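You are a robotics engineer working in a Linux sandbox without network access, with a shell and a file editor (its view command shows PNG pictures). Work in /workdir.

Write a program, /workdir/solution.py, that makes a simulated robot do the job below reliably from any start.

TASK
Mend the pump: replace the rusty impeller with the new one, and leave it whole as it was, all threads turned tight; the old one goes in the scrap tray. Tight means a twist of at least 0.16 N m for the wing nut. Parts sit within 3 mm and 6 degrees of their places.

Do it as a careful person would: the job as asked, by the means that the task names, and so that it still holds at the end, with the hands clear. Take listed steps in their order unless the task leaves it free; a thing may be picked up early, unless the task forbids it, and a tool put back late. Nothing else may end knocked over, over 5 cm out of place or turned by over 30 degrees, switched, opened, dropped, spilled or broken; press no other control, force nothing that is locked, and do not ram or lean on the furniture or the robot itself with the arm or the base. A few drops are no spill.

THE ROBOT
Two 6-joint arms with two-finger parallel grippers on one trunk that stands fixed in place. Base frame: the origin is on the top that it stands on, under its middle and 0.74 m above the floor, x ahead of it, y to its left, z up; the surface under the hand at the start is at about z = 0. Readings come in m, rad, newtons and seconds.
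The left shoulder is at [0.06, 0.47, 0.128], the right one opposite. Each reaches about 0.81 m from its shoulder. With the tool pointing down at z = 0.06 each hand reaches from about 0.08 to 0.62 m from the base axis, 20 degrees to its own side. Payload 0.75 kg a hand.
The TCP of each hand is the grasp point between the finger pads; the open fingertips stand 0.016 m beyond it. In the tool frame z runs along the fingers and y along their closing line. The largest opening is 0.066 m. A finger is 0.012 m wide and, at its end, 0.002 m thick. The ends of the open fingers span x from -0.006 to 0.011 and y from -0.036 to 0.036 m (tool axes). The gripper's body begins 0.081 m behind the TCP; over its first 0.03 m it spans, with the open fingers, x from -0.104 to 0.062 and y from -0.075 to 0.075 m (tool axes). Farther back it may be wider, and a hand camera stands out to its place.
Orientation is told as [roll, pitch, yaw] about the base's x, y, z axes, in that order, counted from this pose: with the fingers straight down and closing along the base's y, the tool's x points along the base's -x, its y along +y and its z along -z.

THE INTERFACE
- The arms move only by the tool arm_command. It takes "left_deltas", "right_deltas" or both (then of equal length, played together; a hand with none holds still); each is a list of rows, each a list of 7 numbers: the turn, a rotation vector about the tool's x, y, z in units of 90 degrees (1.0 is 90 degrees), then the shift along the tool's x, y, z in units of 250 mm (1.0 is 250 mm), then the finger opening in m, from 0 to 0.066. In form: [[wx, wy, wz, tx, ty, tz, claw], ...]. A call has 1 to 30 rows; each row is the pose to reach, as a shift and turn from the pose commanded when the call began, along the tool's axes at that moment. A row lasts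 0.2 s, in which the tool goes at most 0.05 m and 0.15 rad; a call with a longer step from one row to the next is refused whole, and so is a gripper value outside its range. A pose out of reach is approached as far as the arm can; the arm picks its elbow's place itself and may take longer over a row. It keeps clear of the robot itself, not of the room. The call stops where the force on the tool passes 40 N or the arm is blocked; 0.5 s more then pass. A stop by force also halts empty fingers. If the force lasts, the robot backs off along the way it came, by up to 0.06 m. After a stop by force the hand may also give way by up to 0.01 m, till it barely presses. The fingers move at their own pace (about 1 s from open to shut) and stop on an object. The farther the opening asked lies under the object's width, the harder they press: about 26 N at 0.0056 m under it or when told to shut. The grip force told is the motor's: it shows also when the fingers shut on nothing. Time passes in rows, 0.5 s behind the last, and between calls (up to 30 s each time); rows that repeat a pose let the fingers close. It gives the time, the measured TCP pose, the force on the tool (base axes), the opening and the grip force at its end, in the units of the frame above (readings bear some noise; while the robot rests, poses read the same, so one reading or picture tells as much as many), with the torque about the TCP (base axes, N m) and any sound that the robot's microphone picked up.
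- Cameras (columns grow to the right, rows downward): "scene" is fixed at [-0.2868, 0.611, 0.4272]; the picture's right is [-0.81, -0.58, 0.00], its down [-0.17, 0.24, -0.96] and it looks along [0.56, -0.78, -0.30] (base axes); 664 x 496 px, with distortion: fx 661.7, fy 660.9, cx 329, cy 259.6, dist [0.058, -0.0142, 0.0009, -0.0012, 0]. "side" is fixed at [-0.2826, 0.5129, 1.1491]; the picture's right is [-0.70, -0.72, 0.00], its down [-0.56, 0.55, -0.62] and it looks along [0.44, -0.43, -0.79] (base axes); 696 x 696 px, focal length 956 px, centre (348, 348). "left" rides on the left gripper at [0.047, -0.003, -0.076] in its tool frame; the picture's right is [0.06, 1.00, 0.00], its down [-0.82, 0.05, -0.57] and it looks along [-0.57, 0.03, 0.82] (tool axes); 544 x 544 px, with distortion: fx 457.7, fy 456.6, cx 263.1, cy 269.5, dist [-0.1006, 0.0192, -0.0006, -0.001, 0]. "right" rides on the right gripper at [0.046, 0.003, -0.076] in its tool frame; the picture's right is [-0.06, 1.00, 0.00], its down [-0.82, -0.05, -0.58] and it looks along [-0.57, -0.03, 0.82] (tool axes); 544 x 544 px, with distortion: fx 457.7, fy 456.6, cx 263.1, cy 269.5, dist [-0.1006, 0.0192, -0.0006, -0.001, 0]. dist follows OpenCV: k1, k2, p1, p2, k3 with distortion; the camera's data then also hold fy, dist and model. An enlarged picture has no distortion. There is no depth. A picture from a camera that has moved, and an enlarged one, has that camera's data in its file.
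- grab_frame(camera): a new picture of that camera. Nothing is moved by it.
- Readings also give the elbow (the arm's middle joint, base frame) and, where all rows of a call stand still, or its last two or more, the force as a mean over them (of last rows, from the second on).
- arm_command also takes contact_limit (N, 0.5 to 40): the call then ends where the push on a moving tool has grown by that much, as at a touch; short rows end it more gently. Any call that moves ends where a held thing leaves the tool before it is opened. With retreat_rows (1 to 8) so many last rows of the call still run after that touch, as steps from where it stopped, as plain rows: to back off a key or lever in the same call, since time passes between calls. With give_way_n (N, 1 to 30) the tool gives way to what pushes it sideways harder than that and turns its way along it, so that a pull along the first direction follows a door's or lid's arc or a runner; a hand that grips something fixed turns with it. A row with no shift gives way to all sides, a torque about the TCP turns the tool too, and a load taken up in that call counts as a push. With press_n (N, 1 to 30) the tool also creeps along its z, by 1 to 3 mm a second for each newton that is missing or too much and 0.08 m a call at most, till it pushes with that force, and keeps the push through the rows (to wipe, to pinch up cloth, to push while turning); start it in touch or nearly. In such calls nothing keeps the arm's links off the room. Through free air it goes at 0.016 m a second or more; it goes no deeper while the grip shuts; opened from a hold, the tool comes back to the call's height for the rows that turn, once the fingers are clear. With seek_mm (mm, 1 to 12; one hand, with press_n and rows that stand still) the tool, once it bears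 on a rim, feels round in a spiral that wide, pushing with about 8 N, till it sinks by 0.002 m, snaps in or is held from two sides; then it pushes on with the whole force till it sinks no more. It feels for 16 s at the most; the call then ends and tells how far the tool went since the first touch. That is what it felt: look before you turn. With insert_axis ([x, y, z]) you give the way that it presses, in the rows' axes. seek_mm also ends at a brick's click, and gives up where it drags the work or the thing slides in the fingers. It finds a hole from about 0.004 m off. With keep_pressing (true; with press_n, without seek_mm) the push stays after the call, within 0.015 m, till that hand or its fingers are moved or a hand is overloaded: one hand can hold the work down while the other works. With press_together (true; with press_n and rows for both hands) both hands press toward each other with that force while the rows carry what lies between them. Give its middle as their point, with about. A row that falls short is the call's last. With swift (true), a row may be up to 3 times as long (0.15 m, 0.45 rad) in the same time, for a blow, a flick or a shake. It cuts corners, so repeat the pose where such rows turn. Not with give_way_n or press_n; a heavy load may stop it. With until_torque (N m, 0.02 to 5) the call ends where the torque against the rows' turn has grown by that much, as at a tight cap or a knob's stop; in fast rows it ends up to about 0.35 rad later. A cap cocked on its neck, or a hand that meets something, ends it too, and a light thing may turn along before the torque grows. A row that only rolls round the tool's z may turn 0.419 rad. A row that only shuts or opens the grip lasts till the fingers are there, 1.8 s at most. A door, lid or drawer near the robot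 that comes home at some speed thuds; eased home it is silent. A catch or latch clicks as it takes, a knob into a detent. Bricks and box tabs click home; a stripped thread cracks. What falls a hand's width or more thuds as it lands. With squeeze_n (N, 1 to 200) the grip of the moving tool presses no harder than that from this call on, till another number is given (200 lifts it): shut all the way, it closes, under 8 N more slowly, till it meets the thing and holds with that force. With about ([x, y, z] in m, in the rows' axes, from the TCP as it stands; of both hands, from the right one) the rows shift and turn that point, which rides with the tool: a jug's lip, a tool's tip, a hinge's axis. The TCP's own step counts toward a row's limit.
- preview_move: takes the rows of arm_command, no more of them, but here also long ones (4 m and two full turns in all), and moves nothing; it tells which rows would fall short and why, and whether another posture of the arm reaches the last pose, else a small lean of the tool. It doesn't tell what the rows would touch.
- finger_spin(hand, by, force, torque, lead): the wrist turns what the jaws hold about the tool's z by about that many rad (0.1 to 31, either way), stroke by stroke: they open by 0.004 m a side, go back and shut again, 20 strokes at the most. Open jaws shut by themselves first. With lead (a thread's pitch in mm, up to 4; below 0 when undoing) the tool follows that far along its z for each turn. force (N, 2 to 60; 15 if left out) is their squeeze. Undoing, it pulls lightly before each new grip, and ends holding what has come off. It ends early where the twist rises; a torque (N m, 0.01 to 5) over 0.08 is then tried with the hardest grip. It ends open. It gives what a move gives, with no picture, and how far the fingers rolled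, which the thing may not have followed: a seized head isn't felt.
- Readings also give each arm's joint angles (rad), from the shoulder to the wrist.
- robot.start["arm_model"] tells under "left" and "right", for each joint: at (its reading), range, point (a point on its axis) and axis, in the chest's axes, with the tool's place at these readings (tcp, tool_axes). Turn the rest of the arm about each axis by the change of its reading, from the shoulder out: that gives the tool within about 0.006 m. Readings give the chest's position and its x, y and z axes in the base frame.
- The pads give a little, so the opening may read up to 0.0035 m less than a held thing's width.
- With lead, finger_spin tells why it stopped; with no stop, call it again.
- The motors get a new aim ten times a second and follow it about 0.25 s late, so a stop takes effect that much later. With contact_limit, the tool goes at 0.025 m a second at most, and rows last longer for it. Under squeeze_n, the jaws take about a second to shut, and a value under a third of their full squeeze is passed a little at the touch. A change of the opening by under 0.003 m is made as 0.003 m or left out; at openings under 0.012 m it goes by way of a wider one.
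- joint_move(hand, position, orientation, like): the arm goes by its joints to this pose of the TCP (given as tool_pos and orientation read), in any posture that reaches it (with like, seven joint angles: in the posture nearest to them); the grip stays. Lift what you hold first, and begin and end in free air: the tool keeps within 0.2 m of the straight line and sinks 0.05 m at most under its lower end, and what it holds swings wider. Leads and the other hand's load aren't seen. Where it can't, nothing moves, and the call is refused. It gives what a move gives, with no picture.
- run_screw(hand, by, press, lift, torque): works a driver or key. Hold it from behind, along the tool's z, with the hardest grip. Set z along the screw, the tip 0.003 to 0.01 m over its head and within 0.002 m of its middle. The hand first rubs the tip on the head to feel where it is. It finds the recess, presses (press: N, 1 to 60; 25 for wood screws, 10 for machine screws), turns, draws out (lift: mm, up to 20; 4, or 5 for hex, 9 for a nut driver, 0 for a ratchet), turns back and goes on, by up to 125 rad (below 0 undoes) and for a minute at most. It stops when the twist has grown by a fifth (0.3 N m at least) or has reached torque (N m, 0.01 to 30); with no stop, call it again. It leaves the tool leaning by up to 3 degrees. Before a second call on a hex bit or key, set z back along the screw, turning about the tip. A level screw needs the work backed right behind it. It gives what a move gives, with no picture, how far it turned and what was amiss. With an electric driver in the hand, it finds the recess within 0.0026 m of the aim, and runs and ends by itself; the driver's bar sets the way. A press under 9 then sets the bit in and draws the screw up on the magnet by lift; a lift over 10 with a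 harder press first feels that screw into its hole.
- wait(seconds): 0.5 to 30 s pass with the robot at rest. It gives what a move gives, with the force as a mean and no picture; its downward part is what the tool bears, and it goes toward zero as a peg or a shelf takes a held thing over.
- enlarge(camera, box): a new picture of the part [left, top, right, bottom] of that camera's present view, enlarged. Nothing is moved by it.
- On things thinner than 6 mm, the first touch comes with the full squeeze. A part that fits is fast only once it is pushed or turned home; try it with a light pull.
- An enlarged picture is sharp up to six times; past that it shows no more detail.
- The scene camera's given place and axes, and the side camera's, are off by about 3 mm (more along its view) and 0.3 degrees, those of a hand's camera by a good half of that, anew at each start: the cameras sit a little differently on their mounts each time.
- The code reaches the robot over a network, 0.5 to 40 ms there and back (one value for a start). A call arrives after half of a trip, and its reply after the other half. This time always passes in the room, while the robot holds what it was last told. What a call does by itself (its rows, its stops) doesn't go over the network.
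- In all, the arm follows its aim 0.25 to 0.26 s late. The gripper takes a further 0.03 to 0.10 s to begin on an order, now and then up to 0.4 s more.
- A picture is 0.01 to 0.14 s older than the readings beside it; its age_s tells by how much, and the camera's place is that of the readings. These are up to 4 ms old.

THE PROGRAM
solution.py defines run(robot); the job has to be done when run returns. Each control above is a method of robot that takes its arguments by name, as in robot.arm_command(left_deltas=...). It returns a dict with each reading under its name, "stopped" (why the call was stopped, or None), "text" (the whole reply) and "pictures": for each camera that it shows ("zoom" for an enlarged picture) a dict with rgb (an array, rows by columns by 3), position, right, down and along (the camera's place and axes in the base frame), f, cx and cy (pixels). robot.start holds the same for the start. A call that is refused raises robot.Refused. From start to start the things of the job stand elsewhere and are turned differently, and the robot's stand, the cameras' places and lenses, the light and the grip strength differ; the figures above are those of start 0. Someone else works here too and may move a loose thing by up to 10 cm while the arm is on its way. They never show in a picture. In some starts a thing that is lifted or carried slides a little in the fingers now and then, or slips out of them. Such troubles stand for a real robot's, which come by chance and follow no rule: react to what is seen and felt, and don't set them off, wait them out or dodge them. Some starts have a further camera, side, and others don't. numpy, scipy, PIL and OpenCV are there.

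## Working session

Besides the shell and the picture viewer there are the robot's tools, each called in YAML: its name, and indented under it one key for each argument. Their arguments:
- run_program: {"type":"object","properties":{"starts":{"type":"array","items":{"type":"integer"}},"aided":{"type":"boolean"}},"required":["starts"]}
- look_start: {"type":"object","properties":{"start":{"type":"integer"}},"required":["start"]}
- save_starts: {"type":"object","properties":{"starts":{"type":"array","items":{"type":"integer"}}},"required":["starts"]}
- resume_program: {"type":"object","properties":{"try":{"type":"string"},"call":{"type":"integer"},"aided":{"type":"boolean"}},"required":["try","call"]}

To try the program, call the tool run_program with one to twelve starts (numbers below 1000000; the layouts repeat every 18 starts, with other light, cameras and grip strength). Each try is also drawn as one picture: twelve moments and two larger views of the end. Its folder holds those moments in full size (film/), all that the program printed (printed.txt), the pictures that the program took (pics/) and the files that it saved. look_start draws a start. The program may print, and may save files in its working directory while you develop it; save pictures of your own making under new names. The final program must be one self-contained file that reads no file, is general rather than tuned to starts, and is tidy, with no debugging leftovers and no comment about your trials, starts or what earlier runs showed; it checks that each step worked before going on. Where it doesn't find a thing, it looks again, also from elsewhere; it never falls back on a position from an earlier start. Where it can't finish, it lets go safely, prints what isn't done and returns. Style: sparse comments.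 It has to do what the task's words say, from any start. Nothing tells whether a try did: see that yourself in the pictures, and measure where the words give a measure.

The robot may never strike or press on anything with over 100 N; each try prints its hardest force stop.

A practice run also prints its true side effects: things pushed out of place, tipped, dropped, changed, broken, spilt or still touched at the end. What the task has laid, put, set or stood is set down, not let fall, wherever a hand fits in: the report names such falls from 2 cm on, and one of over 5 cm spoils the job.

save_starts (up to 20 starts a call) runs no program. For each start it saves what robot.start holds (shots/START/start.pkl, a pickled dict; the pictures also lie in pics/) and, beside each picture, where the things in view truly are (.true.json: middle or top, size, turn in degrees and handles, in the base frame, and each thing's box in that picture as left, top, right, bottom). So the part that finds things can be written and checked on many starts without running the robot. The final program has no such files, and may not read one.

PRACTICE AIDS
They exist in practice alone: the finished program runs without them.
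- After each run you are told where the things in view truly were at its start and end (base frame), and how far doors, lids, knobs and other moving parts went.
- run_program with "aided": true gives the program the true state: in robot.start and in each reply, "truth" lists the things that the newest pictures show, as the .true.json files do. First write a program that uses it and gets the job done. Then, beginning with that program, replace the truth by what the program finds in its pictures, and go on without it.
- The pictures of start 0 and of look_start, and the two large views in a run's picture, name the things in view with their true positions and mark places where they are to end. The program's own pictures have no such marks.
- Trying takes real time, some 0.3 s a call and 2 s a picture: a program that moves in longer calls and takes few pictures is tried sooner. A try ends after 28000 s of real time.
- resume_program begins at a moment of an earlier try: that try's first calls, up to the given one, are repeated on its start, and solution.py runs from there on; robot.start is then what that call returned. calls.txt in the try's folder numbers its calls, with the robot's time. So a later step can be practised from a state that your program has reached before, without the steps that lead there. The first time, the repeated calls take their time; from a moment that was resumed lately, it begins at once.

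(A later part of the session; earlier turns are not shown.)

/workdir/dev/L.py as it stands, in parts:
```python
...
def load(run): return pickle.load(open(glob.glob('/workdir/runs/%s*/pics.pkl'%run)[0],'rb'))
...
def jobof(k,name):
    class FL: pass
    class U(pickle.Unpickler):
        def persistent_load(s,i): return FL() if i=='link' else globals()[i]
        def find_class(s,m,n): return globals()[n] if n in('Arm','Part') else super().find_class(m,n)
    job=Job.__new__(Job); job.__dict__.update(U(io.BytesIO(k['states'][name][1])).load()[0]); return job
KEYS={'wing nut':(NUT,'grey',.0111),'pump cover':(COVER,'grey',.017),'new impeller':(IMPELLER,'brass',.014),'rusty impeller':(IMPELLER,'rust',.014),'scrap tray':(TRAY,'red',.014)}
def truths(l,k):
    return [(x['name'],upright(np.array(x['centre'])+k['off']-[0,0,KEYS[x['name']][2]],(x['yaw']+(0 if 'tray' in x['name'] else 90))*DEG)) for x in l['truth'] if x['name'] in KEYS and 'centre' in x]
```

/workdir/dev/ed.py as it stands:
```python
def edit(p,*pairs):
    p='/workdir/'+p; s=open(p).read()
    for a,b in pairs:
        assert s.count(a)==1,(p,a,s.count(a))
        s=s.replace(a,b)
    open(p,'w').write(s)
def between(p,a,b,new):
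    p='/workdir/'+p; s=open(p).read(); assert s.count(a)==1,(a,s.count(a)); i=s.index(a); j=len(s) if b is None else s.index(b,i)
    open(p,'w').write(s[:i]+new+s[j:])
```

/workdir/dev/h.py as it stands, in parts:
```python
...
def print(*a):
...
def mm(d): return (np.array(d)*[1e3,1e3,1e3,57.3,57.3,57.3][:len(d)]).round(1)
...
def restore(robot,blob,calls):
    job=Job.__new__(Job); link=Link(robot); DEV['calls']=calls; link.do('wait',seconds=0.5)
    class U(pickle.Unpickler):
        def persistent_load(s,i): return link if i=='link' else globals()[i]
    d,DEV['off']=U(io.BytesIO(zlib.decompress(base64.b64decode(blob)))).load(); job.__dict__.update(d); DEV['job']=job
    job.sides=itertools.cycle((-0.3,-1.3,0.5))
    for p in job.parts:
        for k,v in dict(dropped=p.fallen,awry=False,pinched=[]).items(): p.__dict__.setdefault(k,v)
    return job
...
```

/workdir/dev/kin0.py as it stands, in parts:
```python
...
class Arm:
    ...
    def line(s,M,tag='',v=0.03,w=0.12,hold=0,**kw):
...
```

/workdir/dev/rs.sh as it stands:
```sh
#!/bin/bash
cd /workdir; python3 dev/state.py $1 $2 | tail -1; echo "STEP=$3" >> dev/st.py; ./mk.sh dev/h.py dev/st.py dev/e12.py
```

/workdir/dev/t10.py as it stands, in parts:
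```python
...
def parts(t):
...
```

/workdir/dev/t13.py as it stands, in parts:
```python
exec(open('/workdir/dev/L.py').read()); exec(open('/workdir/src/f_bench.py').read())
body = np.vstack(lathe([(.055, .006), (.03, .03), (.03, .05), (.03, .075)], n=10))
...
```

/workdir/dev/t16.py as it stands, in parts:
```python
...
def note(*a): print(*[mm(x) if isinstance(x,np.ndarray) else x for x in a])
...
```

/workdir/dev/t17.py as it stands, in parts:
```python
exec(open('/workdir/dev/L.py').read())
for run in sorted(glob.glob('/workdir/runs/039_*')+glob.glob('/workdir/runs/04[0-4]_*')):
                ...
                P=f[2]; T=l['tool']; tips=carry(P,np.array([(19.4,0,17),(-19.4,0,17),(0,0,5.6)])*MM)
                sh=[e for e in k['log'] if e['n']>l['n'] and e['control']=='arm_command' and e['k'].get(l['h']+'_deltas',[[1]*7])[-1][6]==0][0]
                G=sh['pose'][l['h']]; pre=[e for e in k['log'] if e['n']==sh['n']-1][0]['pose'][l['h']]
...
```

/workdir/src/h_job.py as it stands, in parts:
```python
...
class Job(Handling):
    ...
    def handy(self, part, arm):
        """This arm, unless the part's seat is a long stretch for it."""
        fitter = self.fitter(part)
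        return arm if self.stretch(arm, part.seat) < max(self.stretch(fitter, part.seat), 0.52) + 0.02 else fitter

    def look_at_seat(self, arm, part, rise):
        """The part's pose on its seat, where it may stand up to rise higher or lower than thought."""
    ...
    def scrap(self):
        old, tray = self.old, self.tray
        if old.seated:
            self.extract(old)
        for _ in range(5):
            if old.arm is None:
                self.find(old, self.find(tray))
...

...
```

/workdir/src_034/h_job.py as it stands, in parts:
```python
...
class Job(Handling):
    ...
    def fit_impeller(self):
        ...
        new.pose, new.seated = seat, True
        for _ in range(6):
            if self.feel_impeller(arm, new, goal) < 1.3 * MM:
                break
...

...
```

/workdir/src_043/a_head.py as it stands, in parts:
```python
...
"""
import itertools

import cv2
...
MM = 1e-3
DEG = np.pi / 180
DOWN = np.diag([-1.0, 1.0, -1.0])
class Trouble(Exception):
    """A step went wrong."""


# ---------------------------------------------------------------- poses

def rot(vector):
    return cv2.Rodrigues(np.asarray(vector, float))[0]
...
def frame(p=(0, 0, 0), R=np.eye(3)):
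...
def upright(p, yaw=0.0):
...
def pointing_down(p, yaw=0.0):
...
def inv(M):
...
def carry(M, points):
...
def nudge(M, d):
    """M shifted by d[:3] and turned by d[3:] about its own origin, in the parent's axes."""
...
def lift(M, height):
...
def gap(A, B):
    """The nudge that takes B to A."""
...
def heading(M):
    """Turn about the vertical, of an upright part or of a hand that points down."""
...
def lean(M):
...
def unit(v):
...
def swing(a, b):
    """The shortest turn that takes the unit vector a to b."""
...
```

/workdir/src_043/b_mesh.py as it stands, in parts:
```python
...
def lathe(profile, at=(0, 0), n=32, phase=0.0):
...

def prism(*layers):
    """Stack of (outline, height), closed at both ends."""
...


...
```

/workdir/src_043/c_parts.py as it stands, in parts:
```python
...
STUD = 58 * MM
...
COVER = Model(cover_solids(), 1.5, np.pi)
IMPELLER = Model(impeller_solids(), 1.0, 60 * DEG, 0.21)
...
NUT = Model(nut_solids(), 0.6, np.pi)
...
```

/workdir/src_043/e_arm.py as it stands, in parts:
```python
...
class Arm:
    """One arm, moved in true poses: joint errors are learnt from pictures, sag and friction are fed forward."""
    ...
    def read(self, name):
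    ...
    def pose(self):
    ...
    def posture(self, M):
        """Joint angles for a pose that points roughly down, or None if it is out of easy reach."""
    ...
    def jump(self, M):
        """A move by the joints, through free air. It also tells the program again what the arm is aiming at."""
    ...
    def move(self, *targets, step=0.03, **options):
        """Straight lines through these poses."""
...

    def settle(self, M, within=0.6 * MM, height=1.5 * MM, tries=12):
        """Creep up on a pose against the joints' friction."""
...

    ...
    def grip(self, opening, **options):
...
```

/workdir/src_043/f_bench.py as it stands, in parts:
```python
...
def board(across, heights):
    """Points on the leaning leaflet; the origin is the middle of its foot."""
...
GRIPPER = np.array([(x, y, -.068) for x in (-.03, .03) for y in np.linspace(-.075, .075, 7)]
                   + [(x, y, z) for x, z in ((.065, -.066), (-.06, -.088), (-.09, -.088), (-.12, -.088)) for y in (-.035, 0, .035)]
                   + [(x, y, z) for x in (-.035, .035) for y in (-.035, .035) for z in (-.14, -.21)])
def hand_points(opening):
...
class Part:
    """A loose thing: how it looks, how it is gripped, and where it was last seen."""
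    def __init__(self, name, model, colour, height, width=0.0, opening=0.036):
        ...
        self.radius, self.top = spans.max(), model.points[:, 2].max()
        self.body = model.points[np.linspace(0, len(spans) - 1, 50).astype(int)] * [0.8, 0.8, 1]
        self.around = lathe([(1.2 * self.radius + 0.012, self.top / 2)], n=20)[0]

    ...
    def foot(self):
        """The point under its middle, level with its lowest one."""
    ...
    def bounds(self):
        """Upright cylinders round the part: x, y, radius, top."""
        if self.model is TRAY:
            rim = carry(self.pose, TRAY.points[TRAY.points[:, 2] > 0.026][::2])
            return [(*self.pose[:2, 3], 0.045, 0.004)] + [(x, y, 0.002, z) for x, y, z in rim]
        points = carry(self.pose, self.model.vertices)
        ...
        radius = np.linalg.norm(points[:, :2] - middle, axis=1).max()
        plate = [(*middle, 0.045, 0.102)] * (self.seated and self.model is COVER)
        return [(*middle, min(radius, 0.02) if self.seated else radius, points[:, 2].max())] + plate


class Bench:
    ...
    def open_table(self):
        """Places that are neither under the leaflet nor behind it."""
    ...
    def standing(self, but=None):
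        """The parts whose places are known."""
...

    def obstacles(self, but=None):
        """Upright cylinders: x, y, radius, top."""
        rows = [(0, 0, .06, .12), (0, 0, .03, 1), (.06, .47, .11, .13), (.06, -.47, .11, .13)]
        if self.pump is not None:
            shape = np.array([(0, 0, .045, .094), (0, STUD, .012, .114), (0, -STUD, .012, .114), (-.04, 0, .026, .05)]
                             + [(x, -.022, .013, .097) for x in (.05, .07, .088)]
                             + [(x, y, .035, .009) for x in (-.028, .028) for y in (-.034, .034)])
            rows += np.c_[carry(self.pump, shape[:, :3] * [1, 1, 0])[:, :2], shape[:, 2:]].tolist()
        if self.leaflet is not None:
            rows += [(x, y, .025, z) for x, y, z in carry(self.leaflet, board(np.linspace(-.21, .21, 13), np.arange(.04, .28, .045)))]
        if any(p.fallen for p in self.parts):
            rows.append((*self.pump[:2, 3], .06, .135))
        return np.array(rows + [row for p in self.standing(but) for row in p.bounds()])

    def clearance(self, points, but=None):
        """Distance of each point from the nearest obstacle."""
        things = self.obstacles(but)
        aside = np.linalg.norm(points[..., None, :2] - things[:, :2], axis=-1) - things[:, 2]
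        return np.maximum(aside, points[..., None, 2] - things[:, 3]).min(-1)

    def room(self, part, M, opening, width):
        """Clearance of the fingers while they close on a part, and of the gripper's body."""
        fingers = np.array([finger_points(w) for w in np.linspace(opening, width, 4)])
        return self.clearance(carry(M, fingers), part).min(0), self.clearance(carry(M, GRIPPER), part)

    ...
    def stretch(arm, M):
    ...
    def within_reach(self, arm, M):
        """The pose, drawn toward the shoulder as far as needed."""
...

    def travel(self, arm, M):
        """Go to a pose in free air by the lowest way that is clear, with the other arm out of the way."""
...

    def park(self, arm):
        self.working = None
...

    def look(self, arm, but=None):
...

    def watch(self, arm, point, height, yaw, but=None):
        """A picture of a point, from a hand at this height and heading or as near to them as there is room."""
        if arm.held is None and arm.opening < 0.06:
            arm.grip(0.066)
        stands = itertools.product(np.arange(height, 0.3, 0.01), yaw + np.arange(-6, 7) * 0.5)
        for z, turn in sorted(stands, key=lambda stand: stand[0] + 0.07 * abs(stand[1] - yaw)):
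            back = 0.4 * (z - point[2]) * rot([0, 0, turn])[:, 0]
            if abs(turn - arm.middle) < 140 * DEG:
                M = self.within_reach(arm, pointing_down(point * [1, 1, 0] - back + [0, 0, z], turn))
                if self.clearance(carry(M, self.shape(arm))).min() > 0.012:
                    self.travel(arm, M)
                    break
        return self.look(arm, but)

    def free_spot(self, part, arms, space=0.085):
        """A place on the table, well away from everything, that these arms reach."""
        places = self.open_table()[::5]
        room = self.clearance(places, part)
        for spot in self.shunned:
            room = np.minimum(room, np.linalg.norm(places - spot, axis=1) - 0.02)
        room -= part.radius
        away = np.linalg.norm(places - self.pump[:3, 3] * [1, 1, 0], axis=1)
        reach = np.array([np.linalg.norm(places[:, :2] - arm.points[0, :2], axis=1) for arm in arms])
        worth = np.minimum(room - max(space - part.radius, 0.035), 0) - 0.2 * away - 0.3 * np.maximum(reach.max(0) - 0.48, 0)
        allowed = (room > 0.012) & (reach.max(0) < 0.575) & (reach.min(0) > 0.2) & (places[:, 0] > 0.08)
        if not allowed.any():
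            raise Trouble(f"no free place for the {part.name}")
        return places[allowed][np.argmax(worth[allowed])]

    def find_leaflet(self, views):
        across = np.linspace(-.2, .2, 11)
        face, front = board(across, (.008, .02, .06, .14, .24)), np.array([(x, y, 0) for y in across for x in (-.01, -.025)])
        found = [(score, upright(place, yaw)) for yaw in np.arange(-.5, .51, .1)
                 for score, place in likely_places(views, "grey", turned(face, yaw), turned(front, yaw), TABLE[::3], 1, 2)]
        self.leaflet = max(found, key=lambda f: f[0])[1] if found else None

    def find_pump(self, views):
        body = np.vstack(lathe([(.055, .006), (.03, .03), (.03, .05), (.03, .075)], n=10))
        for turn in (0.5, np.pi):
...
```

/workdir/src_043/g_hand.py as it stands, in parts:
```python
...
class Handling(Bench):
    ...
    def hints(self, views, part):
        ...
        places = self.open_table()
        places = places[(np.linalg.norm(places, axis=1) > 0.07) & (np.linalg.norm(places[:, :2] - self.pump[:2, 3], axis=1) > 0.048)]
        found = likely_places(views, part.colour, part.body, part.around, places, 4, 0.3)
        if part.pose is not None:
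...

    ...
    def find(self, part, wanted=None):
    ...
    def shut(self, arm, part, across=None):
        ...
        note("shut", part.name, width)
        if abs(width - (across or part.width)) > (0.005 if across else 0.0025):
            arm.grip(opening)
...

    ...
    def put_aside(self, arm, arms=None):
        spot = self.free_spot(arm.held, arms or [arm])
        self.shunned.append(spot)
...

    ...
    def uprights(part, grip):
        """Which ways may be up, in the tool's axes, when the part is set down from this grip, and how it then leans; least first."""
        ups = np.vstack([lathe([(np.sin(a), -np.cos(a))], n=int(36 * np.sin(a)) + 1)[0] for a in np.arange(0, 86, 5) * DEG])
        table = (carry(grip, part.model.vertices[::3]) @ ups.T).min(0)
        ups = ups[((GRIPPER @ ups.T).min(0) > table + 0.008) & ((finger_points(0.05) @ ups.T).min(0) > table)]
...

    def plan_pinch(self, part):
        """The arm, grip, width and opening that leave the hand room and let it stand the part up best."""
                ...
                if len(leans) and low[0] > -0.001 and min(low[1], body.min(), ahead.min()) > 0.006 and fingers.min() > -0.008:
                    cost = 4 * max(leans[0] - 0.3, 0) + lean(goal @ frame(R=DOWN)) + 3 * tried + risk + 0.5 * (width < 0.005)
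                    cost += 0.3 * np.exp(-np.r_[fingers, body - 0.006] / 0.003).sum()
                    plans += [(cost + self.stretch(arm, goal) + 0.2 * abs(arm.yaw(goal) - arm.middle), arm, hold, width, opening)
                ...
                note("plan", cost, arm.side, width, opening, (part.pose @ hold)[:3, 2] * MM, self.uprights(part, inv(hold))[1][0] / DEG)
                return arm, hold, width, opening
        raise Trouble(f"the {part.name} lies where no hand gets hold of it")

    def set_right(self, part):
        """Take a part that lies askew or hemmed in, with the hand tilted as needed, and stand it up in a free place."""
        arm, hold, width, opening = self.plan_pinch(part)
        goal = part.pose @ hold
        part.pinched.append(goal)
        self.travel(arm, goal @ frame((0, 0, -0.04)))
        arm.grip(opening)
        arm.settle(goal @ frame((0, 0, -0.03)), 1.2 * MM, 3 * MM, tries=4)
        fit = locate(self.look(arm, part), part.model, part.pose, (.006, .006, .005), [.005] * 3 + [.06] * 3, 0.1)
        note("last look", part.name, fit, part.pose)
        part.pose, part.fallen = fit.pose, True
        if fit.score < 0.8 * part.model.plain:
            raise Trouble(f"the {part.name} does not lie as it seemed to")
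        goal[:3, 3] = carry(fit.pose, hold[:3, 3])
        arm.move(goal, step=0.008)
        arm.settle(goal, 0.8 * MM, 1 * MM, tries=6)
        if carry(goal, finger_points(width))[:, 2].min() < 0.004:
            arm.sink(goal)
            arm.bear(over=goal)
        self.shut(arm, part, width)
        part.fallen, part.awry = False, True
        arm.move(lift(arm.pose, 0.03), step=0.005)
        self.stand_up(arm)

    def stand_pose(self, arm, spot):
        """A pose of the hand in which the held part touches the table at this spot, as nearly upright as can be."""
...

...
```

```bash
cd /workdir && sed -i 's/\[-1\]\[6\]==0\]\[0\]$/[-1][6]==0]\n                if not sh: continue\n                sh=sh[0]/' dev/t17.py && python3 dev/t17.py 2>&1 | cut -c1-200; grep -n -E 'DROP|fell|While|inspect.*nut|anyhow.*score' runs/044_start14/notes.txt | tail -70 | head -32 | cut -c1-150 | sed 's/  */ /g'; python3 - <<'E'
import pickle,glob
s=set()
for d in sorted(glob.glob('/workdir/runs/04[34]*')):
    L,k=pickle.load(open(d+'/pics.pkl','rb'))
    for e in k['log']:
        for x,y in e.items():
            if 'out of reach' in x: print(d[-11:],e['n'],x[:5],str(y)[:230])
E
```

```text
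/039_start1 162 lean 91 tips z [12.1  4.6  8.5] pitch 19 tips in tool [[2.2, 19.2, 8.1], [3.9, -19.2, 13.7]] w 37.2 low 0.4
/039_start1 196 lean 90 tips z [12.7  6.3  9.5] pitch 20 tips in tool [[4.9, 18.7, 5.9], [3.1, -19.6, 11.7]] w 37.2 low 1.1
/039_start4 496 lean 91 tips z [13.5  5.9  9.9] pitch 40 tips in tool [[1.3, -19.1, 8.4], [6.2, 19.0, 14.0]] w 37.2 low 2.5
044_start12 160 lean 91 tips z [12.1  5.2  8.8] pitch 20 tips in tool [[1.4, -17.6, 7.2], [3.9, 20.6, 13.8]] w 37.2 low 1.2
044_start12 198 lean 91 tips z [15.9  7.3 11.8] pitch 26 tips in tool [[5.1, -17.6, 7.7], [0.3, 19.6, 18.0]] w 36.3 low 5.5
044_start12 364 lean 91 tips z [12.7  6.3  9.6] pitch 20 tips in tool [[4.0, -19.5, 7.5], [1.4, 18.7, 13.5]] w 37.2 low 3.2
044_start13 755 lean 118 tips z [4.9 4.2 9.9] pitch 38 tips in tool [[-1.8, 18.4, 14.6], [-1.3, -20.4, 14.3]] w 37.3 low 3.5
044_start16 171 lean 90 tips z [10.9  3.7  7.2] pitch 21 tips in tool [[1.4, 17.3, 8.1], [3.7, -20.8, 14.9]] w 37.1 low 0.8
044_start17 260 lean 90 tips z [9.2 9.5 9.3] pitch 30 tips in tool [[1.5, 19.9, 10.5], [1.6, -18.9, 11.2]] w 37.5 low 0.5
/044_start8 155 lean 120 tips z [ 4.5  4.1 10. ] pitch 20 tips in tool [[3.9, 19.8, 14.9], [3.7, -19.0, 15.4]] w 37.5 low 2.0
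/044_start8 184 lean 118 tips z [ 5.   4.6 10.2] pitch 31 tips in tool [[3.3, -17.7, 15.0], [3.5, 21.1, 15.3]] w 9.5 low 2.3
/044_start8 212 lean 121 tips z [ 4.7  4.4 10.3] pitch 10 tips in tool [[2.9, 18.6, 13.5], [3.1, -20.2, 12.6]] w 37.5 low 0.2
/044_start8 241 lean 121 tips z [ 4.9  4.8 10.6] pitch 10 tips in tool [[4.2, 19.7, 11.8], [3.9, -19.1, 12.0]] w 37.5 low -0.0
/044_start8 267 lean 121 tips z [ 5.2  5.1 10.9] pitch 1 tips in tool [[3.7, 20.2, 10.6], [3.8, -18.6, 10.4]] w 37.5 low -0.7
/044_start8 293 lean 120 tips z [ 4.7  3.8 10. ] pitch 20 tips in tool [[4.7, 20.8, 14.0], [4.6, -18.0, 14.3]] w 37.5 low 0.5
/044_start8 325 lean 120 tips z [ 5.1  5.2 10.9] pitch 19 tips in tool [[5.7, -19.2, 12.2], [5.3, 19.6, 12.0]] w 37.5 low 0.1
/044_start8 354 lean 90 tips z [11.1  4.5  7.7] pitch 22 tips in tool [[6.3, -18.2, 9.2], [2.4, 18.5, 20.9]] w 9.2 low 1.1
/044_start8 384 lean 90 tips z [ 4.7 12.3  8.6] pitch 40 tips in tool [[3.0, -20.8, 14.8], [-2.1, 17.3, 9.2]] w 37.2 low -0.0
/044_start9 164 lean 179 tips z [ 5.   4.7 16.2] pitch 30 tips in tool [[4.9, 19.3, 16.8], [-7.4, -17.1, 11.1]] w 15.7 low 3.0
/044_start9 193 lean 179 tips z [ 6.2  5.6 17.3] pitch 41 tips in tool [[12.0, 0.5, 32.5], [-17.8, 0.6, 7.6]] w 15.4 low 10.5
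/044_start9 342 lean 90 tips z [ 2.  16.3  9.1] pitch 32 tips in tool [[7.4, 20.1, 22.1], [3.5, -17.8, 15.0]] w 0.0 low 5.1
237:[758] inspect right wing nut score 0.04 share 1.01 [ 10.4 0.8 0.1 0. 0. -78. ] | mid [ 165.5 -141.9 4.2] lean 0 tilt 120 z 7
239:[760] inspect right wing nut score 0.03 share 1.00 [-9.7 10.9 0.1 -0. -0. 4.7] | mid [ 187.4 -173.8 4.2] lean 0 tilt 120 z 7
241:[769] inspect right wing nut score 0.05 share 1.00 [-8.8 2. -0. -0. -0. 38.3] | true [ 278.3 338.3 -101.9 -0. -0. 10.3] tilt 0
243:[775] inspect right wing nut score 0.04 share 1.00 [ 9.4 7.3 0.1 -0. 0. 38. ] | true [ 248.5 337.6 -101.8 -0. 0. 10. ] tilt 0
245:[775] inspect right wing nut score 0.14 share 1.00 [12.4 10.9 -0. 0. 0. 63.3] | true [ 179.5 239.2 -101.9 0. 0. 35.3] tilt 0
247:While trying to screw on the right wing nut: the right wing nut was not found
249:[775] fell right wing nut at [ 262300. -117200. 123200.] pump [258900. -54300. 100000.]
250:[780] inspect right wing nut score 0.08 share 0.94 [ 0.6 2.9 0. -0. -0. -84.7] | mid [-86. -38.9 4.1] lean 0 tilt 120 z 7
252:[780] inspect right wing nut score 0.18 share 0.70 [ 1.1 -15.8 -0.1 0. -0. -45.5] | mid [ 0.2 -14.5 4. ] lean 0 tilt 120 z 7
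253:[780] anyhow right wing nut score 0.42 share 0.92 [ -8.2 -3.4 13.8 -95.1 83.1 -46.2] | mid [ 0.4 -0.5 1.2] lean 120 tilt 120 z 7
254:[782] inspect right wing nut score 0.23 share 0.07 [-9.8 0.4 -0.7 -0. -0. 63.6] | mid [-9.4 -0.1 4. ] lean 0 tilt 120 z 7
256:[784] anyhow right wing nut score 0.28 share 0.77 [ 43.8 -40.8 42.4 66.7 4.6 162.6] | mid [ 51.6 -98.6 37.3] lean 45 tilt 0 z 113
258:[786] inspect right wing nut score 0.17 share 0.89 [ -2.1 6. 0.1 0. 0. -80.6] | mid [-3. 1.3 4.2] lean 0 tilt 120 z 7
259:[786] anyhow right wing nut score 0.32 share 0.92 [ -8.4 4. 13.9 -95. 83.9 -49.1] | mid [0.3 0.5 1.4] lean 120 tilt 120 z 7
260:[788] inspect right wing nut score 0.24 share 0.07 [-9.9 0.3 -1.3 -0. -0. 61.1] | mid [-9.5 0.8 4. ] lean 0 tilt 120 z 7
262:[794] inspect right wing nut score 0.21 share 0.20 [-5.2 1.1 -0. -0. -0. 1. ] | mid [-6.1 2.4 4.1] lean 0 tilt 120 z 7
264:[794] inspect right wing nut score 0.16 share 0.25 [-10. 11.9 -0. 0. -0. -0.7] | mid [-4.9 1.2 4.1] lean 0 tilt 120 z 7
266:[797] inspect right wing nut score 0.03 share 1.00 [ 8.7 -8.4 0. -0. 0. -86.5] | true [ 271.8 345.9 -101.9 -0. 0. 65.5] tilt 0
268:[802] inspect right wing nut score 0.03 share 0.98 [-10.3 -5.7 -0. 0. -0. 52.7] | mid [ 180.8 -154.4 4.1] lean 0 tilt 120 z 7
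270:[804] inspect right wing nut score 0.04 share 1.00 [ -7.1 -4.5 -0.1 0. -0. -62. ] | mid [ 52. -297.2 4. ] lean 0 tilt 120 z 7
272:[810] inspect right wing nut score 0.07 share 1.00 [-3.7 2.3 0. -0. -0. 5.4] | mid [ 109.4 -104.4 4.1] lean 0 tilt 120 z 7
274:[816] inspect right wing nut score 0.02 share 1.00 [-8.6 -1.3 -0.1 -0. -0. 25.8] | mid [ 200.5 -210. 4. ] lean 0 tilt 120 z 7
276:[822] inspect right wing nut score 0.03 share 1.00 [ 8.9 -0.4 0. 0. 0. -40.7] | mid [ 164. -149. 4.1] lean 0 tilt 120 z 7
278:[831] inspect right wing nut score 0.03 share 1.00 [-10.9 -1.1 0. -0. -0. -11.1] | true [ 276.1 329.2 -101.9 0. -0. -39.1] tilt 0
280:[837] inspect right wing nut score 0.04 share 1.00 [ 10.2 -6.4 0. 0. 0. -48.7] | true [ 249.3 311.9 -101.9 0. 0. -76.7] tilt 0
282:While trying to screw on the right wing nut: the right wing nut was not found
284:[837] fell right wing nut at [ 262300. -117200. 123200.] pump [258900. -54300. 100000.]
285:[842] inspect right wing nut score 0.08 share 0.90 [ -0.1 7.4 -0.1 0. 0. -51.6] | mid [-86.7 -34.4 4. ] lean 0 tilt 120 z 7
287:[842] inspect right wing nut score 0.21 share 0.47 [-6.2 7.2 -0. -0. 0. 65.2] | mid [-1.1 8.5 4.1] lean 0 tilt 120 z 7
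289:[844] anyhow right wing nut score 0.32 share 0.85 [-15. 3.8 9.6 119.3 8.2 125.6] | mid [ -4. -54.4 -2.8] lean 87 tilt 0 z 113
291:[846] inspect right wing nut score 0.47 share 0.10 [ -0.8 -10.4 -0. -0. -0. 50.8] | mid [-13.7 92.9 4.1] lean 0 tilt 120 z 7
293:[852] inspect right wing nut score 0.27 share 0.19 [-6.6 1.6 -0. 0. -0. -9.9] | mid [-7.5 2.9 4.1] lean 0 tilt 120 z 7
044_start10 721 left  row 5 (row 5: the arm would meet the robot's body; short by 0.011 m and 0.052 rad)
044_start10 738 left  row 7 (row 7: the arm would meet the robot's body; short by 0.013 m and 0.087 rad)
044_start10 745 left  row 9 (row 9: the arm would meet the robot's body; short by 0.007 m and 0.07 rad)
044_start10 752 left  row 4 (row 4: the arm would meet the robot's body; short by 0.007 m and 0.017 rad)
044_start15 666 right row 24 (row 24: the arm would meet the robot's body; short by 0.005 m and 0.087 rad)
044_start15 685 right row 3 (row 3: the arm would meet the robot's body; short by 0.003 m and 0.157 rad)
044_start15 704 right row 3 (row 3: the arm would meet the robot's body; short by 0.001 m and 0.087 rad)
044_start15 715 right row 17 (row 17: the arm would meet the robot's body; short by 0.004 m and 0.017 rad)
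```

```bash
cd /workdir && python3 dev/lg.py 044_start12 441 448 | cut -c1-330; python3 dev/lg.py 044_start17 541 543 | cut -c1-200; python3 - <<'E'
exec(open('/workdir/dev/L.py').read())
L,k=load('044_start12')
for e in k['log']:
    if e['n'] in(442,443,447): print(e['n'],np.round(e['left_joint angles'],2),e['left_elbow'],e['pose']['left'][:3,2],e['stopped'])
j=jobof(k,'t444'); print(j.arms[0].range.T, j.leaflet[:3,3], heading(j.leaflet))
import collections
W=collections.defaultdict(list)
for f in glob.glob('/workdir/runs/0[34][4-9]*/notes.txt'):
    for l in open(f):
        if '] shut ' in l: W[' '.join(l.split()[2:-1]).replace('left ','').replace('right ','')].append(float(l.split()[-1]))
for n,w in W.items(): print(n,sorted(collections.Counter(np.round(np.array(w)*2000)/2).items()))
E
```

```text
441 l 1 d [0. 0. 0.] [0. 0. 0.] at [ 73.3 215.4  59.2] yaw -31.2 F [-0.7, -0.9, 0.8] Tz 0.01 w 7.7 
442 l 6 d [-13.4  21.9 -20.2] [ 0.5 -0.  -0.4] at [ 72.3 214.1  87.3] yaw -32.0 F [-0.2, 0.2, -5.8] Tz -0.02 w 7.7 
443 l 22 d [127.4 262.4 321.9] [108.1  26.9 -33.8] at [349.5 535.9 114.4] yaw -22.3 F [-1.0, -0.1, -1.0] Tz 0.04 w 7.7 {'the left wrist leant on something, up to 21 N': '', 'stopped in row 22 (left hand)': 'the arm was blocked (hand on something outside); the commanded pose is now the measured one'}
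444 joint_move
445 l 4 d [  2.9 -39.3 -20.7] [-1.  -0.4 -0.2] at [351.2 534.1 149. ] yaw -21.1 F [-0.4, -2.1, -5.3] Tz -0.07 w 7.7 
446 joint_move
447 l 5 d [-2.2 74.2 35.9] [ 1.3 -0.5  0.4] at [354.2 536.4 111.1] yaw -26.4 F [-0.8, -0.5, -1.9] Tz 0.03 w 7.7 {'the left wrist leant on something, up to 44 N': '', 'hardest press of base, trunk or arm so far': '41 N', 'stopped in row 5 (left hand)': 'the arm was blocked (hand on something outside); the comman
448 joint_move
541 l 6 d [-17.7  -0.  -30.6] [-0.5 -0.7 -0.3] at [167.2  58.  152.2] yaw -78.8 F [0.4, -0.3, -5.2] Tz -0.01 w 17.1 
542 l 25 d [341.9 401.  -87.4] [ -0.1  75.3 -15.7] at [521.6 441.3 159.7] yaw -63.3 F [-6.4, 3.6, -2.0] Tz 0.03 w 17.1 {'stopped in row 25 (left hand)': 'the force on the tool passed its limit at 50 N
543 joint_move
442 [ 1.98  0.22  0.    2.09 -0.65  1.62  1.42] [0.011, 0.356, 0.4069] [ 0.75   0.328 -0.574] None
443 [-0.51  0.49  0.    1.66  0.49  2.   -1.01] [0.2279, 0.5651, 0.365] [-0.426 -0.797 -0.428] stopped in row 22 (left hand): the arm was blocked (hand on something outside); the commanded pose is now the measured one
447 [-0.51  0.49  0.    1.65  0.49  1.98 -1.04] [0.229, 0.5642, 0.365] [-0.416 -0.79  -0.45 ] stopped in row 5 (left hand): the arm was blocked (hand on something outside); the commanded pose is now the measured one
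[[-3.054 -1.815  0.035 -3.054 -1.833 -3.054]
 [ 3.054  1.222  3.107  3.054  2.199  3.054]] [0.45  0.148 0.   ] 0.19999999999999982
wing nut [(np.float64(0.0), 2), (np.float64(9.0), 1), (np.float64(9.5), 1), (np.float64(15.0), 62), (np.float64(15.5), 2018), (np.float64(16.0), 44), (np.float64(18.0), 1), (np.float64(19.0), 3), (np.float64(36.0), 2), (np.float64(36.5), 1), (np.float64(37.0), 9), (np.float64(37.5), 10)]
cover [(np.float64(0.0), 3), (np.float64(7.5), 2), (np.float64(21.5), 2), (np.float64(22.0), 4), (np.float64(29.0), 70), (np.float64(29.5), 25)]
rusty impeller [(np.float64(0.0), 1), (np.float64(16.0), 2), (np.float64(16.5), 3), (np.float64(17.0), 112), (np.float64(17.5), 77), (np.float64(20.5), 1)]
new impeller [(np.float64(16.5), 6), (np.float64(17.0), 55), (np.float64(17.5), 38)]
```

```bash
cd /workdir && python3 - <<'E'
import sys; sys.path.insert(0,'dev')
from ed import *
edit('src/a_head.py',('''    """A step went wrong."""
''','''    """A step went wrong."""


class Unreachable(Trouble):
    """The hand can't get to a pose."""
'''))

edit('src/f_bench.py',
('''        self.body = model.points[''','''        self.steady = 0.8 * np.arctan(spans[model.points[:, 2] < 0.5 * MM].max() / (0.37 * self.top))
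        self.body = model.points['''),
('''        """Upright cylinders round the part: x, y, radius, top."""''','''        """Upright cylinders round the part: x, y, radius, bottom, top."""'''),
("return [(*self.pose[:2, 3], 0.045, 0.004)] + [(x, y, 0.002, z) for x, y, z in rim]",
 "return [(*self.pose[:2, 3], 0.045, 0, 0.004)] + [(x, y, 0.002, 0, z) for x, y, z in rim]"),
("plate = [(*middle, 0.045, 0.102)]","plate = [(*middle, 0.045, 0, 0.102)]"),
("else radius, points[:, 2].max())] + plate","else radius, points[:, 2].min(), points[:, 2].max())] + plate"),
)
between('src/f_bench.py','    def obstacles(','    def room(','''    def obstacles(self, but=None):
        """Upright cylinders: x, y, radius, bottom, top."""
        rows = [(0, 0, .06, 0, .12), (0, 0, .03, 0, 1)]
        for side in (1, -1):
            rows += [(.06, .47 * side, .11, 0, .13), (.3, 10.58 * side, 10, 0, .3)]
        if self.pump is not None:
            shape = np.array([(0, 0, .045, 0, .094), (0, STUD, .012, .08, .114), (0, -STUD, .012, .08, .114), (-.04, 0, .026, 0, .05)]
                             + [(x, -.022, .013, .071, .097) for x in (.05, .07, .088)]
                             + [(x, y, .035, 0, .009) for x in (-.028, .028) for y in (-.034, .034)])
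            rows += np.c_[carry(self.pump, shape[:, :3] * [1, 1, 0])[:, :2], shape[:, 2:]].tolist()
        if self.leaflet is not None:
            face = carry(self.leaflet, board(np.linspace(-.21, .21, 13), np.arange(.04, .28, .045)))
            rows += [(x, y, .025, 0, z) for x, y, z in face]
        if any(p.fallen for p in self.parts):
            rows.append((*self.pump[:2, 3], .06, .08, .135))
        return np.array(rows + [row for p in self.standing(but) for row in p.bounds()])

    def clearance(self, points, but=None, under=False):
        """Distance of each point from the nearest obstacle. The room under an overhang counts only if asked for."""
        things, z = self.obstacles(but), points[..., None, 2]
        aside = np.linalg.norm(points[..., None, :2] - things[:, :2], axis=-1) - things[:, 2]
        return np.maximum(np.maximum(aside, z - things[:, 4]), things[:, 3] - z if under else -1).min(-1)

''')
between('src/f_bench.py','    def travel(','    def park(','''    def line(self, arm, ends):
        """Poses on the lowest straight way between two poses that is clear, and the room that it leaves to spare."""
        shape, yaws = self.shape(arm), [arm.yaw(end) for end in ends]
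        tilts = [gap(end, pointing_down(end[:3, 3], yaw)) for end, yaw in zip(ends, yaws)]
        given = min(self.clearance(carry(end, shape)).min() for end in ends)
        for height in np.arange(0.05 - min((shape @ end[2, :3]).min() for end in ends), 0.21, 0.012):
            first, last = (self.within_reach(arm, lift(end, max(height - end[2, 3], 0))) for end in ends)
            way = [nudge(pointing_down(first[:3, 3] * (1 - k) + last[:3, 3] * k, np.interp(k, (0, 1), yaws)),
                         tilts[0] * (1 - k) + tilts[1] * k) for k in np.linspace(0, 1, 25)]
            room = self.clearance(np.array([carry(W, shape) for W in way])).min()
            if room > np.clip(given - 0.001, 0.008, 0.018):
                break
        return [first, way[12], last, ends[1]], room - np.clip(given - 0.002, -0.015, 0)

    def travel(self, arm, M):
        """Go to a pose in free air, round the leaflet if need be, with the other arm out of the way."""
        if self.working not in (None, arm):
            self.park(self.working)
        self.working = arm
        way, spare = self.line(arm, (arm.pose, M))
        corners = [pointing_down((0.17, y, 0.2), arm.yaw(M)) for y in np.arange(-0.2, 0.31, 0.1) * arm.sign]
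        for corner in sorted(corners, key=lambda C: sum(np.linalg.norm(gap(C, end)[:2]) for end in (way[0], M))):
            if spare < 0 and arm.posture(corner) is not None:
                note("detour", spare, corner[:3, 3])
                (there, one), (onward, other) = self.line(arm, (arm.pose, corner)), self.line(arm, (corner, M))
                way, spare = there + onward, min(one, other)
        if spare < 0:
            raise Unreachable(f"the {arm.side} hand has no clear way")
        if not arm.move(*way):
            raise Trouble(f"the {arm.side} arm was stopped on its way")
        note("arrived", gap(M, arm.pose)) if np.linalg.norm(gap(M, arm.pose)[:3]) > 0.011 else None
        if np.linalg.norm(gap(M, arm.pose)[:3]) > 0.025:
            arm.jump(arm.pose)
            raise Unreachable(f"the {arm.side} arm fell short")

''')
between('src/f_bench.py','    def watch(','    def find_leaflet(','''    def watch(self, arm, point, height, yaw, but=None):
        """A picture of a point, from a hand at this height and heading, or as near to them as there is room and sight."""
        if arm.held is None and arm.opening < 0.06:
            arm.grip(0.066)
        stands = []
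        for z, turn in itertools.product(np.arange(height, 0.3, 0.01), yaw + np.arange(-6, 7) * 0.5):
            M = pointing_down(point * [1, 1, 0] - 0.4 * (z - point[2]) * rot([0, 0, turn])[:, 0] + [0, 0, z], turn)
            if abs(turn - arm.middle) < 140 * DEG and self.stretch(arm, M) > 0.18:
                sight = np.linspace(point, (M @ arm.mount)[:3, 3], 12)[1:]
                hidden = point[2] < 0.06 and self.clearance(sight[sight[:, 2] < 0.1], but, under=True).min(initial=1) < 0
                stands.append((z + 0.07 * abs(turn - yaw) + 0.15 * hidden, M))
        for _, M in sorted(stands, key=lambda stand: stand[0]):
            M = self.within_reach(arm, M)
            if self.clearance(carry(M, self.shape(arm))).min() > 0.012:
                with contextlib.suppress(Unreachable):
                    self.travel(arm, M)
                break
        return self.look(arm, but)

    def free_spots(self, part, arms, near, space):
        """Places on the table that these arms reach, away from everything and not far from near; the best first."""
        places = self.open_table()[::5]
        room = self.clearance(places, part)
        for spot in self.shunned:
            room = np.minimum(room, np.linalg.norm(places - spot, axis=1) - 0.02)
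        room -= part.radius
        away = np.linalg.norm(places[:, :2] - near[:2, 3], axis=1)
        reach = np.array([np.linalg.norm(places[:, :2] - arm.points[0, :2], axis=1) for arm in arms])
        worth = np.minimum(room - max(space - part.radius, 0.035), 0) - 0.2 * away - 0.3 * np.maximum(reach.max(0) - 0.48, 0)
        allowed = (room > 0.012) & (reach.max(0) < 0.575) & (reach.min(0) > 0.2) & (places[:, 0] > 0.08) & (np.abs(places[:, 1]) < 0.4)
        if not allowed.any():
            raise Trouble(f"no free place for the {part.name}")
        while allowed.any():
            best = places[allowed][np.argmax(worth[allowed])]
            allowed &= np.linalg.norm(places - best, axis=1) > 0.05
            yield best

''')
edit('src/a_head.py',('import itertools\n','import contextlib\nimport itertools\n'))

edit('src/g_hand.py',
('''        places = places[(np.linalg.norm(places, axis=1) > 0.07) & (np.linalg.norm(places[:, :2] - self.pump[:2, 3], axis=1) > 0.048)]
''','''        for *middle, radius in ((0, 0, .065), (.06, .47, .16), (.06, -.47, .16), (*self.pump[:2, 3], .048)):
            places = places[np.linalg.norm(places[:, :2] - middle, axis=1) > radius]
'''),
('''                    return arm
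        raise Trouble(f"the {part.name} was not found")''','''                    return arm
        part.dropped = part is not self.tray
        raise Trouble(f"the {part.name} was not found")'''),
('''        if abs(width - (across or part.width)) > (0.005 if across else 0.0025):''',
 '''        if not (abs(width - across) < 0.005 if across else -0.0025 < width - part.width < 0.0018):'''),
("spot = self.free_spot(arm.held, arms or [arm])","spot = next(self.free_spots(arm.held, arms or [arm], self.pump, 0.085))"),
("        for _ in range(5):\n            arm = self.find(part, wanted)","        for _ in range(6):\n            arm = self.find(part, wanted)"),
('''                    cost = 4 * max(leans[0] - 0.3, 0) + lean(goal @ frame(R=DOWN)) + 3 * tried + risk + 0.5 * (width < 0.005)
''','''                    left = 4 * max(leans[0] - 0.3, 0) if leans[0] < part.steady else 3 + 2 * max(leans[0] - 1.5, 0)
                    cost = left + lean(goal @ frame(R=DOWN)) + 3 * tried + risk + 0.5 * (width < 0.005)
'''),
('''                return arm, hold, width, opening
        raise Trouble(f"the {part.name} lies where no hand gets hold of it")
''','''                return arm, hold, width, opening
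        return None

    def drag(self, part):
        """Put the shut fingers on a part that can't be gripped where it lies, and draw it toward open ground."""
        points, hand = carry(part.pose, part.model.points), hand_points(0)
        top = points[np.argmax(points[:, 2] - 0.5 * np.linalg.norm(points[:, :2] - part.foot[:2], axis=1))]
        pulls = lathe([(0.045, 0)], n=16)[0]
        pull = pulls[np.argmax(sum(self.clearance(part.foot + k * pulls + [0, 0, 0.015], part) for k in (0.3, 0.6, 1)))]
        plans = []
        for arm, yaw, up in itertools.product(self.arms, np.arange(-120, 121, 30) * DEG, dome(55 * DEG, 15 * DEG)):
            goal = frame(top, swing(Z, up)) @ pointing_down((0, 0, 0), arm.middle + yaw) @ frame((-3.5 * MM, 0, -0.015))
            way = [goal @ frame((0, 0, -0.05)), goal, nudge(goal, np.r_[pull, 0, 0, 0])]
            room = min(self.clearance(carry(W, hand), part, under=W is goal).min() for W in way)
            if room > 0.002 and carry(goal, GRIPPER)[:, 2].min() > 0.012:
                plans.append((0.3 * self.stretch(arm, goal) - 0.2 * up[2] - 20 * min(room, 0.012), arm, way))
        for _, arm, way in sorted(plans, key=lambda plan: plan[0]):
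            if all(arm.posture(W) is not None for W in way):
                note("drag", part.name, arm.side, pull, way[1][:3, 2] * MM)
                self.travel(arm, way[0])
                arm.grip(0)
                arm.move(way[1], step=0.008)
                arm.settle(way[1], 1.5 * MM, 1.5 * MM, tries=3)
                arm.move(lift(way[1], -0.006), lift(way[2], -0.006), lift(way[2], 0.03), step=0.005)
                part.pose, part.fallen = nudge(part.pose, np.r_[pull, 0, 0, 0]), True
                return
        raise Trouble(f"the {part.name} lies where no hand gets at it")
'''),
('''        arm, hold, width, opening = self.plan_pinch(part)
        goal = part.pose @ hold
''','''        plan = self.plan_pinch(part)
        if plan is None or sum(np.linalg.norm(M[:2, 3] - part.foot[:2]) < 0.03 for M in part.pinched) > 2:
            part.pinched = []
            return self.drag(part)
        arm, hold, width, opening = plan
        goal = part.pose @ hold
'''),
("        ups = np.vstack([lathe([(np.sin(a), -np.cos(a))], n=int(36 * np.sin(a)) + 1)[0] for a in np.arange(0, 86, 5) * DEG])\n",
 "        ups = dome(86 * DEG, 5 * DEG) * [1, 1, -1]\n"),
)
s=open('src/g_hand.py').read()
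s=s[:s.index('    def stand_pose(')]+'''    def stand_poses(self, arm):
        """Poses of the hand in which the held part touches the table in a free place, as nearly upright as can be.

        If it would topple even so, it is laid down with its foot away from the shoulder, which suits the next grip.
        """
        part = arm.held
        ups, leans = self.uprights(part, part.grip)
        stands = leans[0] < part.steady
        if not stands:
            ups = ups[np.argsort(np.abs(leans - 100 * DEG) + 0.5 * ups[:, 2])]
        spots = list(itertools.islice(self.free_spots(part, [arm], arm.pose, 0.11), 6))
        for up, spot, yaw in itertools.product(ups[:60:3], spots, sorted(np.arange(-120, 121, 20) * DEG, key=abs)):
            M = upright((0, 0, 0), arm.middle + yaw) @ frame(R=swing(DOWN @ up, Z) @ DOWN)
            if stands or unit((M @ part.grip)[:2, 2]) @ unit(arm.points[0, :2] - spot[:2]) > 0.85:
                points = carry(M @ part.grip, part.model.vertices)
                M[:3, 3] = spot - [*points.mean(0)[:2], points[:, 2].min()]
                yield M

    def stand_up(self, arm):
        """Set down a part that is held awry; it settles the rest of the way by itself."""
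        part = arm.held
        for goal in self.stand_poses(arm):
            way = [goal, lift(goal, 0.05), goal @ frame((0, 0, -0.045))]
            if self.clearance(np.array([carry(W, hand_points(0.066)) for W in way])).min() > 0.015:
                if all(arm.posture(W) is not None for W in way):
                    break
        else:
            raise Trouble(f"no room to stand the {part.name} up")
        spot = carry(goal @ part.grip, part.model.middle) * [1, 1, 0]
        self.shunned.append(spot)
        self.travel(arm, lift(goal, 0.02))
        self.shunned.pop()
        arm.move(goal, step=0.006)
        arm.settle(goal, 3 * MM, 1.5 * MM, tries=3)
        note("stand up", part.name, gap(arm.pose, goal), lean(goal @ part.grip) / DEG, goal[:3, 2] * MM, spot)
        part.pose, part.awry, part.arm, arm.held = upright(spot), False, None, None
        arm.grip(0.066)
        arm.move(arm.pose @ frame((0, 0, -0.045)), step=0.008)
        part.fallen = True
'''
open('src/g_hand.py','w').write(s)
edit('src/b_mesh.py',('''def prism(''','''def dome(reach, step):
    """Unit vectors in rings round z, step apart and out to this angle."""
    return np.vstack([lathe([(np.sin(a), np.cos(a))], n=int(np.sin(a) / min(step, 10 * DEG) * np.pi) + 1)[0] for a in np.arange(0, reach, step)])


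def prism('''))
edit('src/b_mesh.py',("n=int(np.sin(a) / min(step, 10 * DEG) * np.pi) + 1)[0] for a in np.arange(0, reach, step)])","n=int(np.pi * np.sin(a) / step) + 1)[0] for a in np.arange(0, reach, step)])"))
edit('src/h_job.py',("tries=7","tries=12"))
E
cat dev/t16.py; cat dev/state.py; sed -i 's/tries=5/tries=8/' dev/full.py dev/e12.py
```

```text
exec(open('/workdir/dev/L.py').read())
def note(*a): print(*[mm(x) if isinstance(x,np.ndarray) else x for x in a])
L,k=load('040_start2'); job=jobof(k,'end'); p=job.cover
import collections
t=time.time(); print(collections.Counter(round(w*1e3,1) for h,w in job.holds(p)))
arm,hold,width,opening=job.plan_pinch(p); print(time.time()-t)
arm.held,p.arm,p.grip=p,arm,inv(hold); spot=job.free_spot(p,[arm],.15); M=job.stand_pose(arm,spot); print(spot,M[:3,3],M[:3,2],lean(M@p.grip)/DEG,arm.posture(M),time.time()-t)
import sys,pickle,glob,base64,zlib
run,name=sys.argv[1:3]
L,k=pickle.load(open(glob.glob('/workdir/runs/%s*/pics.pkl'%run)[0],'rb'))
print({a:b[0] for a,b in k['states'].items()})
n,b=k['states'][name]
open('/workdir/dev/st.py','w').write('\nBLOB,CALLS="%s",%d\n'%(base64.b64encode(zlib.compress(b)).decode(),n)); print('resume at',n)
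```

```bash
cd /workdir && python3 - <<'E'
import sys; sys.path.insert(0,'dev')
from ed import *
edit('src/g_hand.py',("part.fallen, part.awry = False, True","part.fallen, part.awry, part.pinched = False, True, []"))
edit('dev/h.py',("dict(dropped=p.fallen,awry=False,pinched=[])","Part(p.name,p.model,p.colour,p.height).__dict__"))
edit('dev/L.py',("load()[0]); return job","load()[0])\n    for p in job.parts:\n        for a,v in Part(p.name,p.model,p.colour,p.height).__dict__.items(): p.__dict__.setdefault(a,v)\n    return job"))
E
cat > dev/t18.py <<'E'
exec(open('/workdir/dev/L.py').read())
def note(*a): print('  ',*[mm(x) if isinstance(x,np.ndarray) else x for x in a])
print([round(Part('a',m,'',0).steady/DEG) for m in (NUT,IMPELLER,COVER)])
class Stop(Exception): pass
def tr(s,arm,M): print('   travel',mm(M[:3,3]),M[:3,2]); raise Stop
for run,cp,n,i in (('044_start8','t343',241,0),('044_start8','t343',354,0),('044_start9','t366',366,1),('044_start9','t180',187,0),('044_start17','t520',527,4),('044_start12','t415',430,2)):
    L,k=load(run); job=jobof(k,cp); p=job.parts[i]
    l=[l for l in L if l['n']<=n and l.get('fits')][-1]; p.pose=[f for f in l['fits'] if f[4]>.25][-1][2]; p.fallen=False; p.pinched=[]
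    print(run,n,p.name,mm(p.pose[:3,3]),round(lean(p.pose)/DEG)); t=time.time()
    Job.travel=tr
    try: job.drag(p)
    except Stop: pass
    except Trouble as e: print(e)
    print('  t',round(time.time()-t,1))
    plan=job.plan_pinch(p)
    if not plan: print('   no plan'); continue
    arm,hold,width,opening=plan; arm.held,p.arm,p.grip=p,arm,inv(hold); here=p.pose@hold
    Arm.pose=property(lambda s:here)
    try: job.stand_up(arm)
    except Stop: pass
    except Trouble as e: print(e)
    print('  t',round(time.time()-t,1))
E
python3 dev/t18.py
```

```text
[36, 56, 54]Traceback (most recent call last):
  File "/workdir/dev/t18.py", line 7, in <module>
    L,k=load(run); job=jobof(k,cp); p=job.parts[i]
                       ~~~~~^^^^^^
  File "<string>", line 47, in jobof
  File "<string>", line 37, in __init__
    return umr_maximum(a, axis, None, out, keepdims, initial, where)
ValueError: zero-size array to reduction operation maximum which has no identity
```

```bash
cd /workdir && python3 - <<'E'
import sys; sys.path.insert(0,'dev')
from ed import *
edit('src/f_bench.py',("        self.steady = 0.8 * np.arctan(spans[model.points[:, 2] < 0.5 * MM].max() / (0.37 * self.top))\n",
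"""        base = np.linalg.norm(model.vertices[model.vertices[:, 2] == 0], axis=1).max()
        self.steady = 0.8 * np.arctan(base / (0.37 * self.top))  # from a smaller lean it rights itself
"""))
E
python3 dev/t18.py
```

```text
[35, 56, 54]
044_start8 241 left wing nut [144.41 215.03  13.5 ] 121
   drag left wing nut left [-41.57 -17.22   0.  ] [ 0.  0. -1.]
   travel [150.01 216.55  85.27] [ 0.  0. -1.]
  t 0.7
   plan 3.3740176651961375 left 0.0385 0.0525 [-0.01  0.01 -1.  ] 64.99994270429116
   travel [140.72 170.15  39.01] [ 0.067  0.25  -0.966]
  t 1.6
044_start8 354 left wing nut [135.21 222.74   7.65] 90
   drag left wing nut left [-41.57 -17.22   0.  ] [ 0.  0. -1.]
   travel [146.12 222.24  81.08] [ 0.  0. -1.]
  t 0.7
   plan 0.6983410479338441 left 0.0385 0.0525 [-0.31  0.13 -0.94] 15.000048076934759
   travel [157.4  216.15  48.18] [ 0.742 -0.346 -0.574]
  t 1.6
044_start9 366 right wing nut [318.78 -31.99  11.28] 120
   drag right wing nut right [ 17.22 -41.57   0.  ] [ 0.    0.26 -0.97]
   travel [312.22 -51.36  81.27] [ 0.     0.259 -0.966]
  t 0.7
   no plan
044_start9 187 left wing nut [64.47 78.95 22.77] 179
   drag left wing nut left [ 0. 45.  0.] [-0.31 -0.39 -0.87]
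   travel [ 84.69 102.39  77.55] [-0.312 -0.391 -0.866]
  t 0.7
   plan 4.509959273757973 left 0.016800000000000002 0.0308 [-0.44 -0.26 -0.86] 94.99999999996886
   travel [ 87.2  262.22  51.14] [-0.081  0.703 -0.707]
  t 2.0
044_start17 527 new impeller [170.82  31.87 107.1 ] 87
   drag new impeller left [ 31.82 -31.82   0.  ] [ 0.  0. -1.]
   travel [172.44  36.76 199.96] [ 0.  0. -1.]
  t 0.7
   plan 1.0901005531832109 left 0.018000000000000002 0.032 [-0.02 -0.46 -0.89] 14.99996692042537
   travel [480.64 398.65  53.47] [-0.579 -0.406 -0.707]
  t 2.3
044_start12 430 cover [118.3  235.63  35.09] 140
   drag cover left [-41.57  17.22   0.  ] [ 0.  0. -1.]
   travel [100.62 208.6  125.99] [ 0.  0. -1.]
  t 0.7
   plan 1.8268110086945288 left 0.007 0.021 [ 0.76  0.33 -0.56] 25.13882614766124
no free place for the cover
  t 1.5
```

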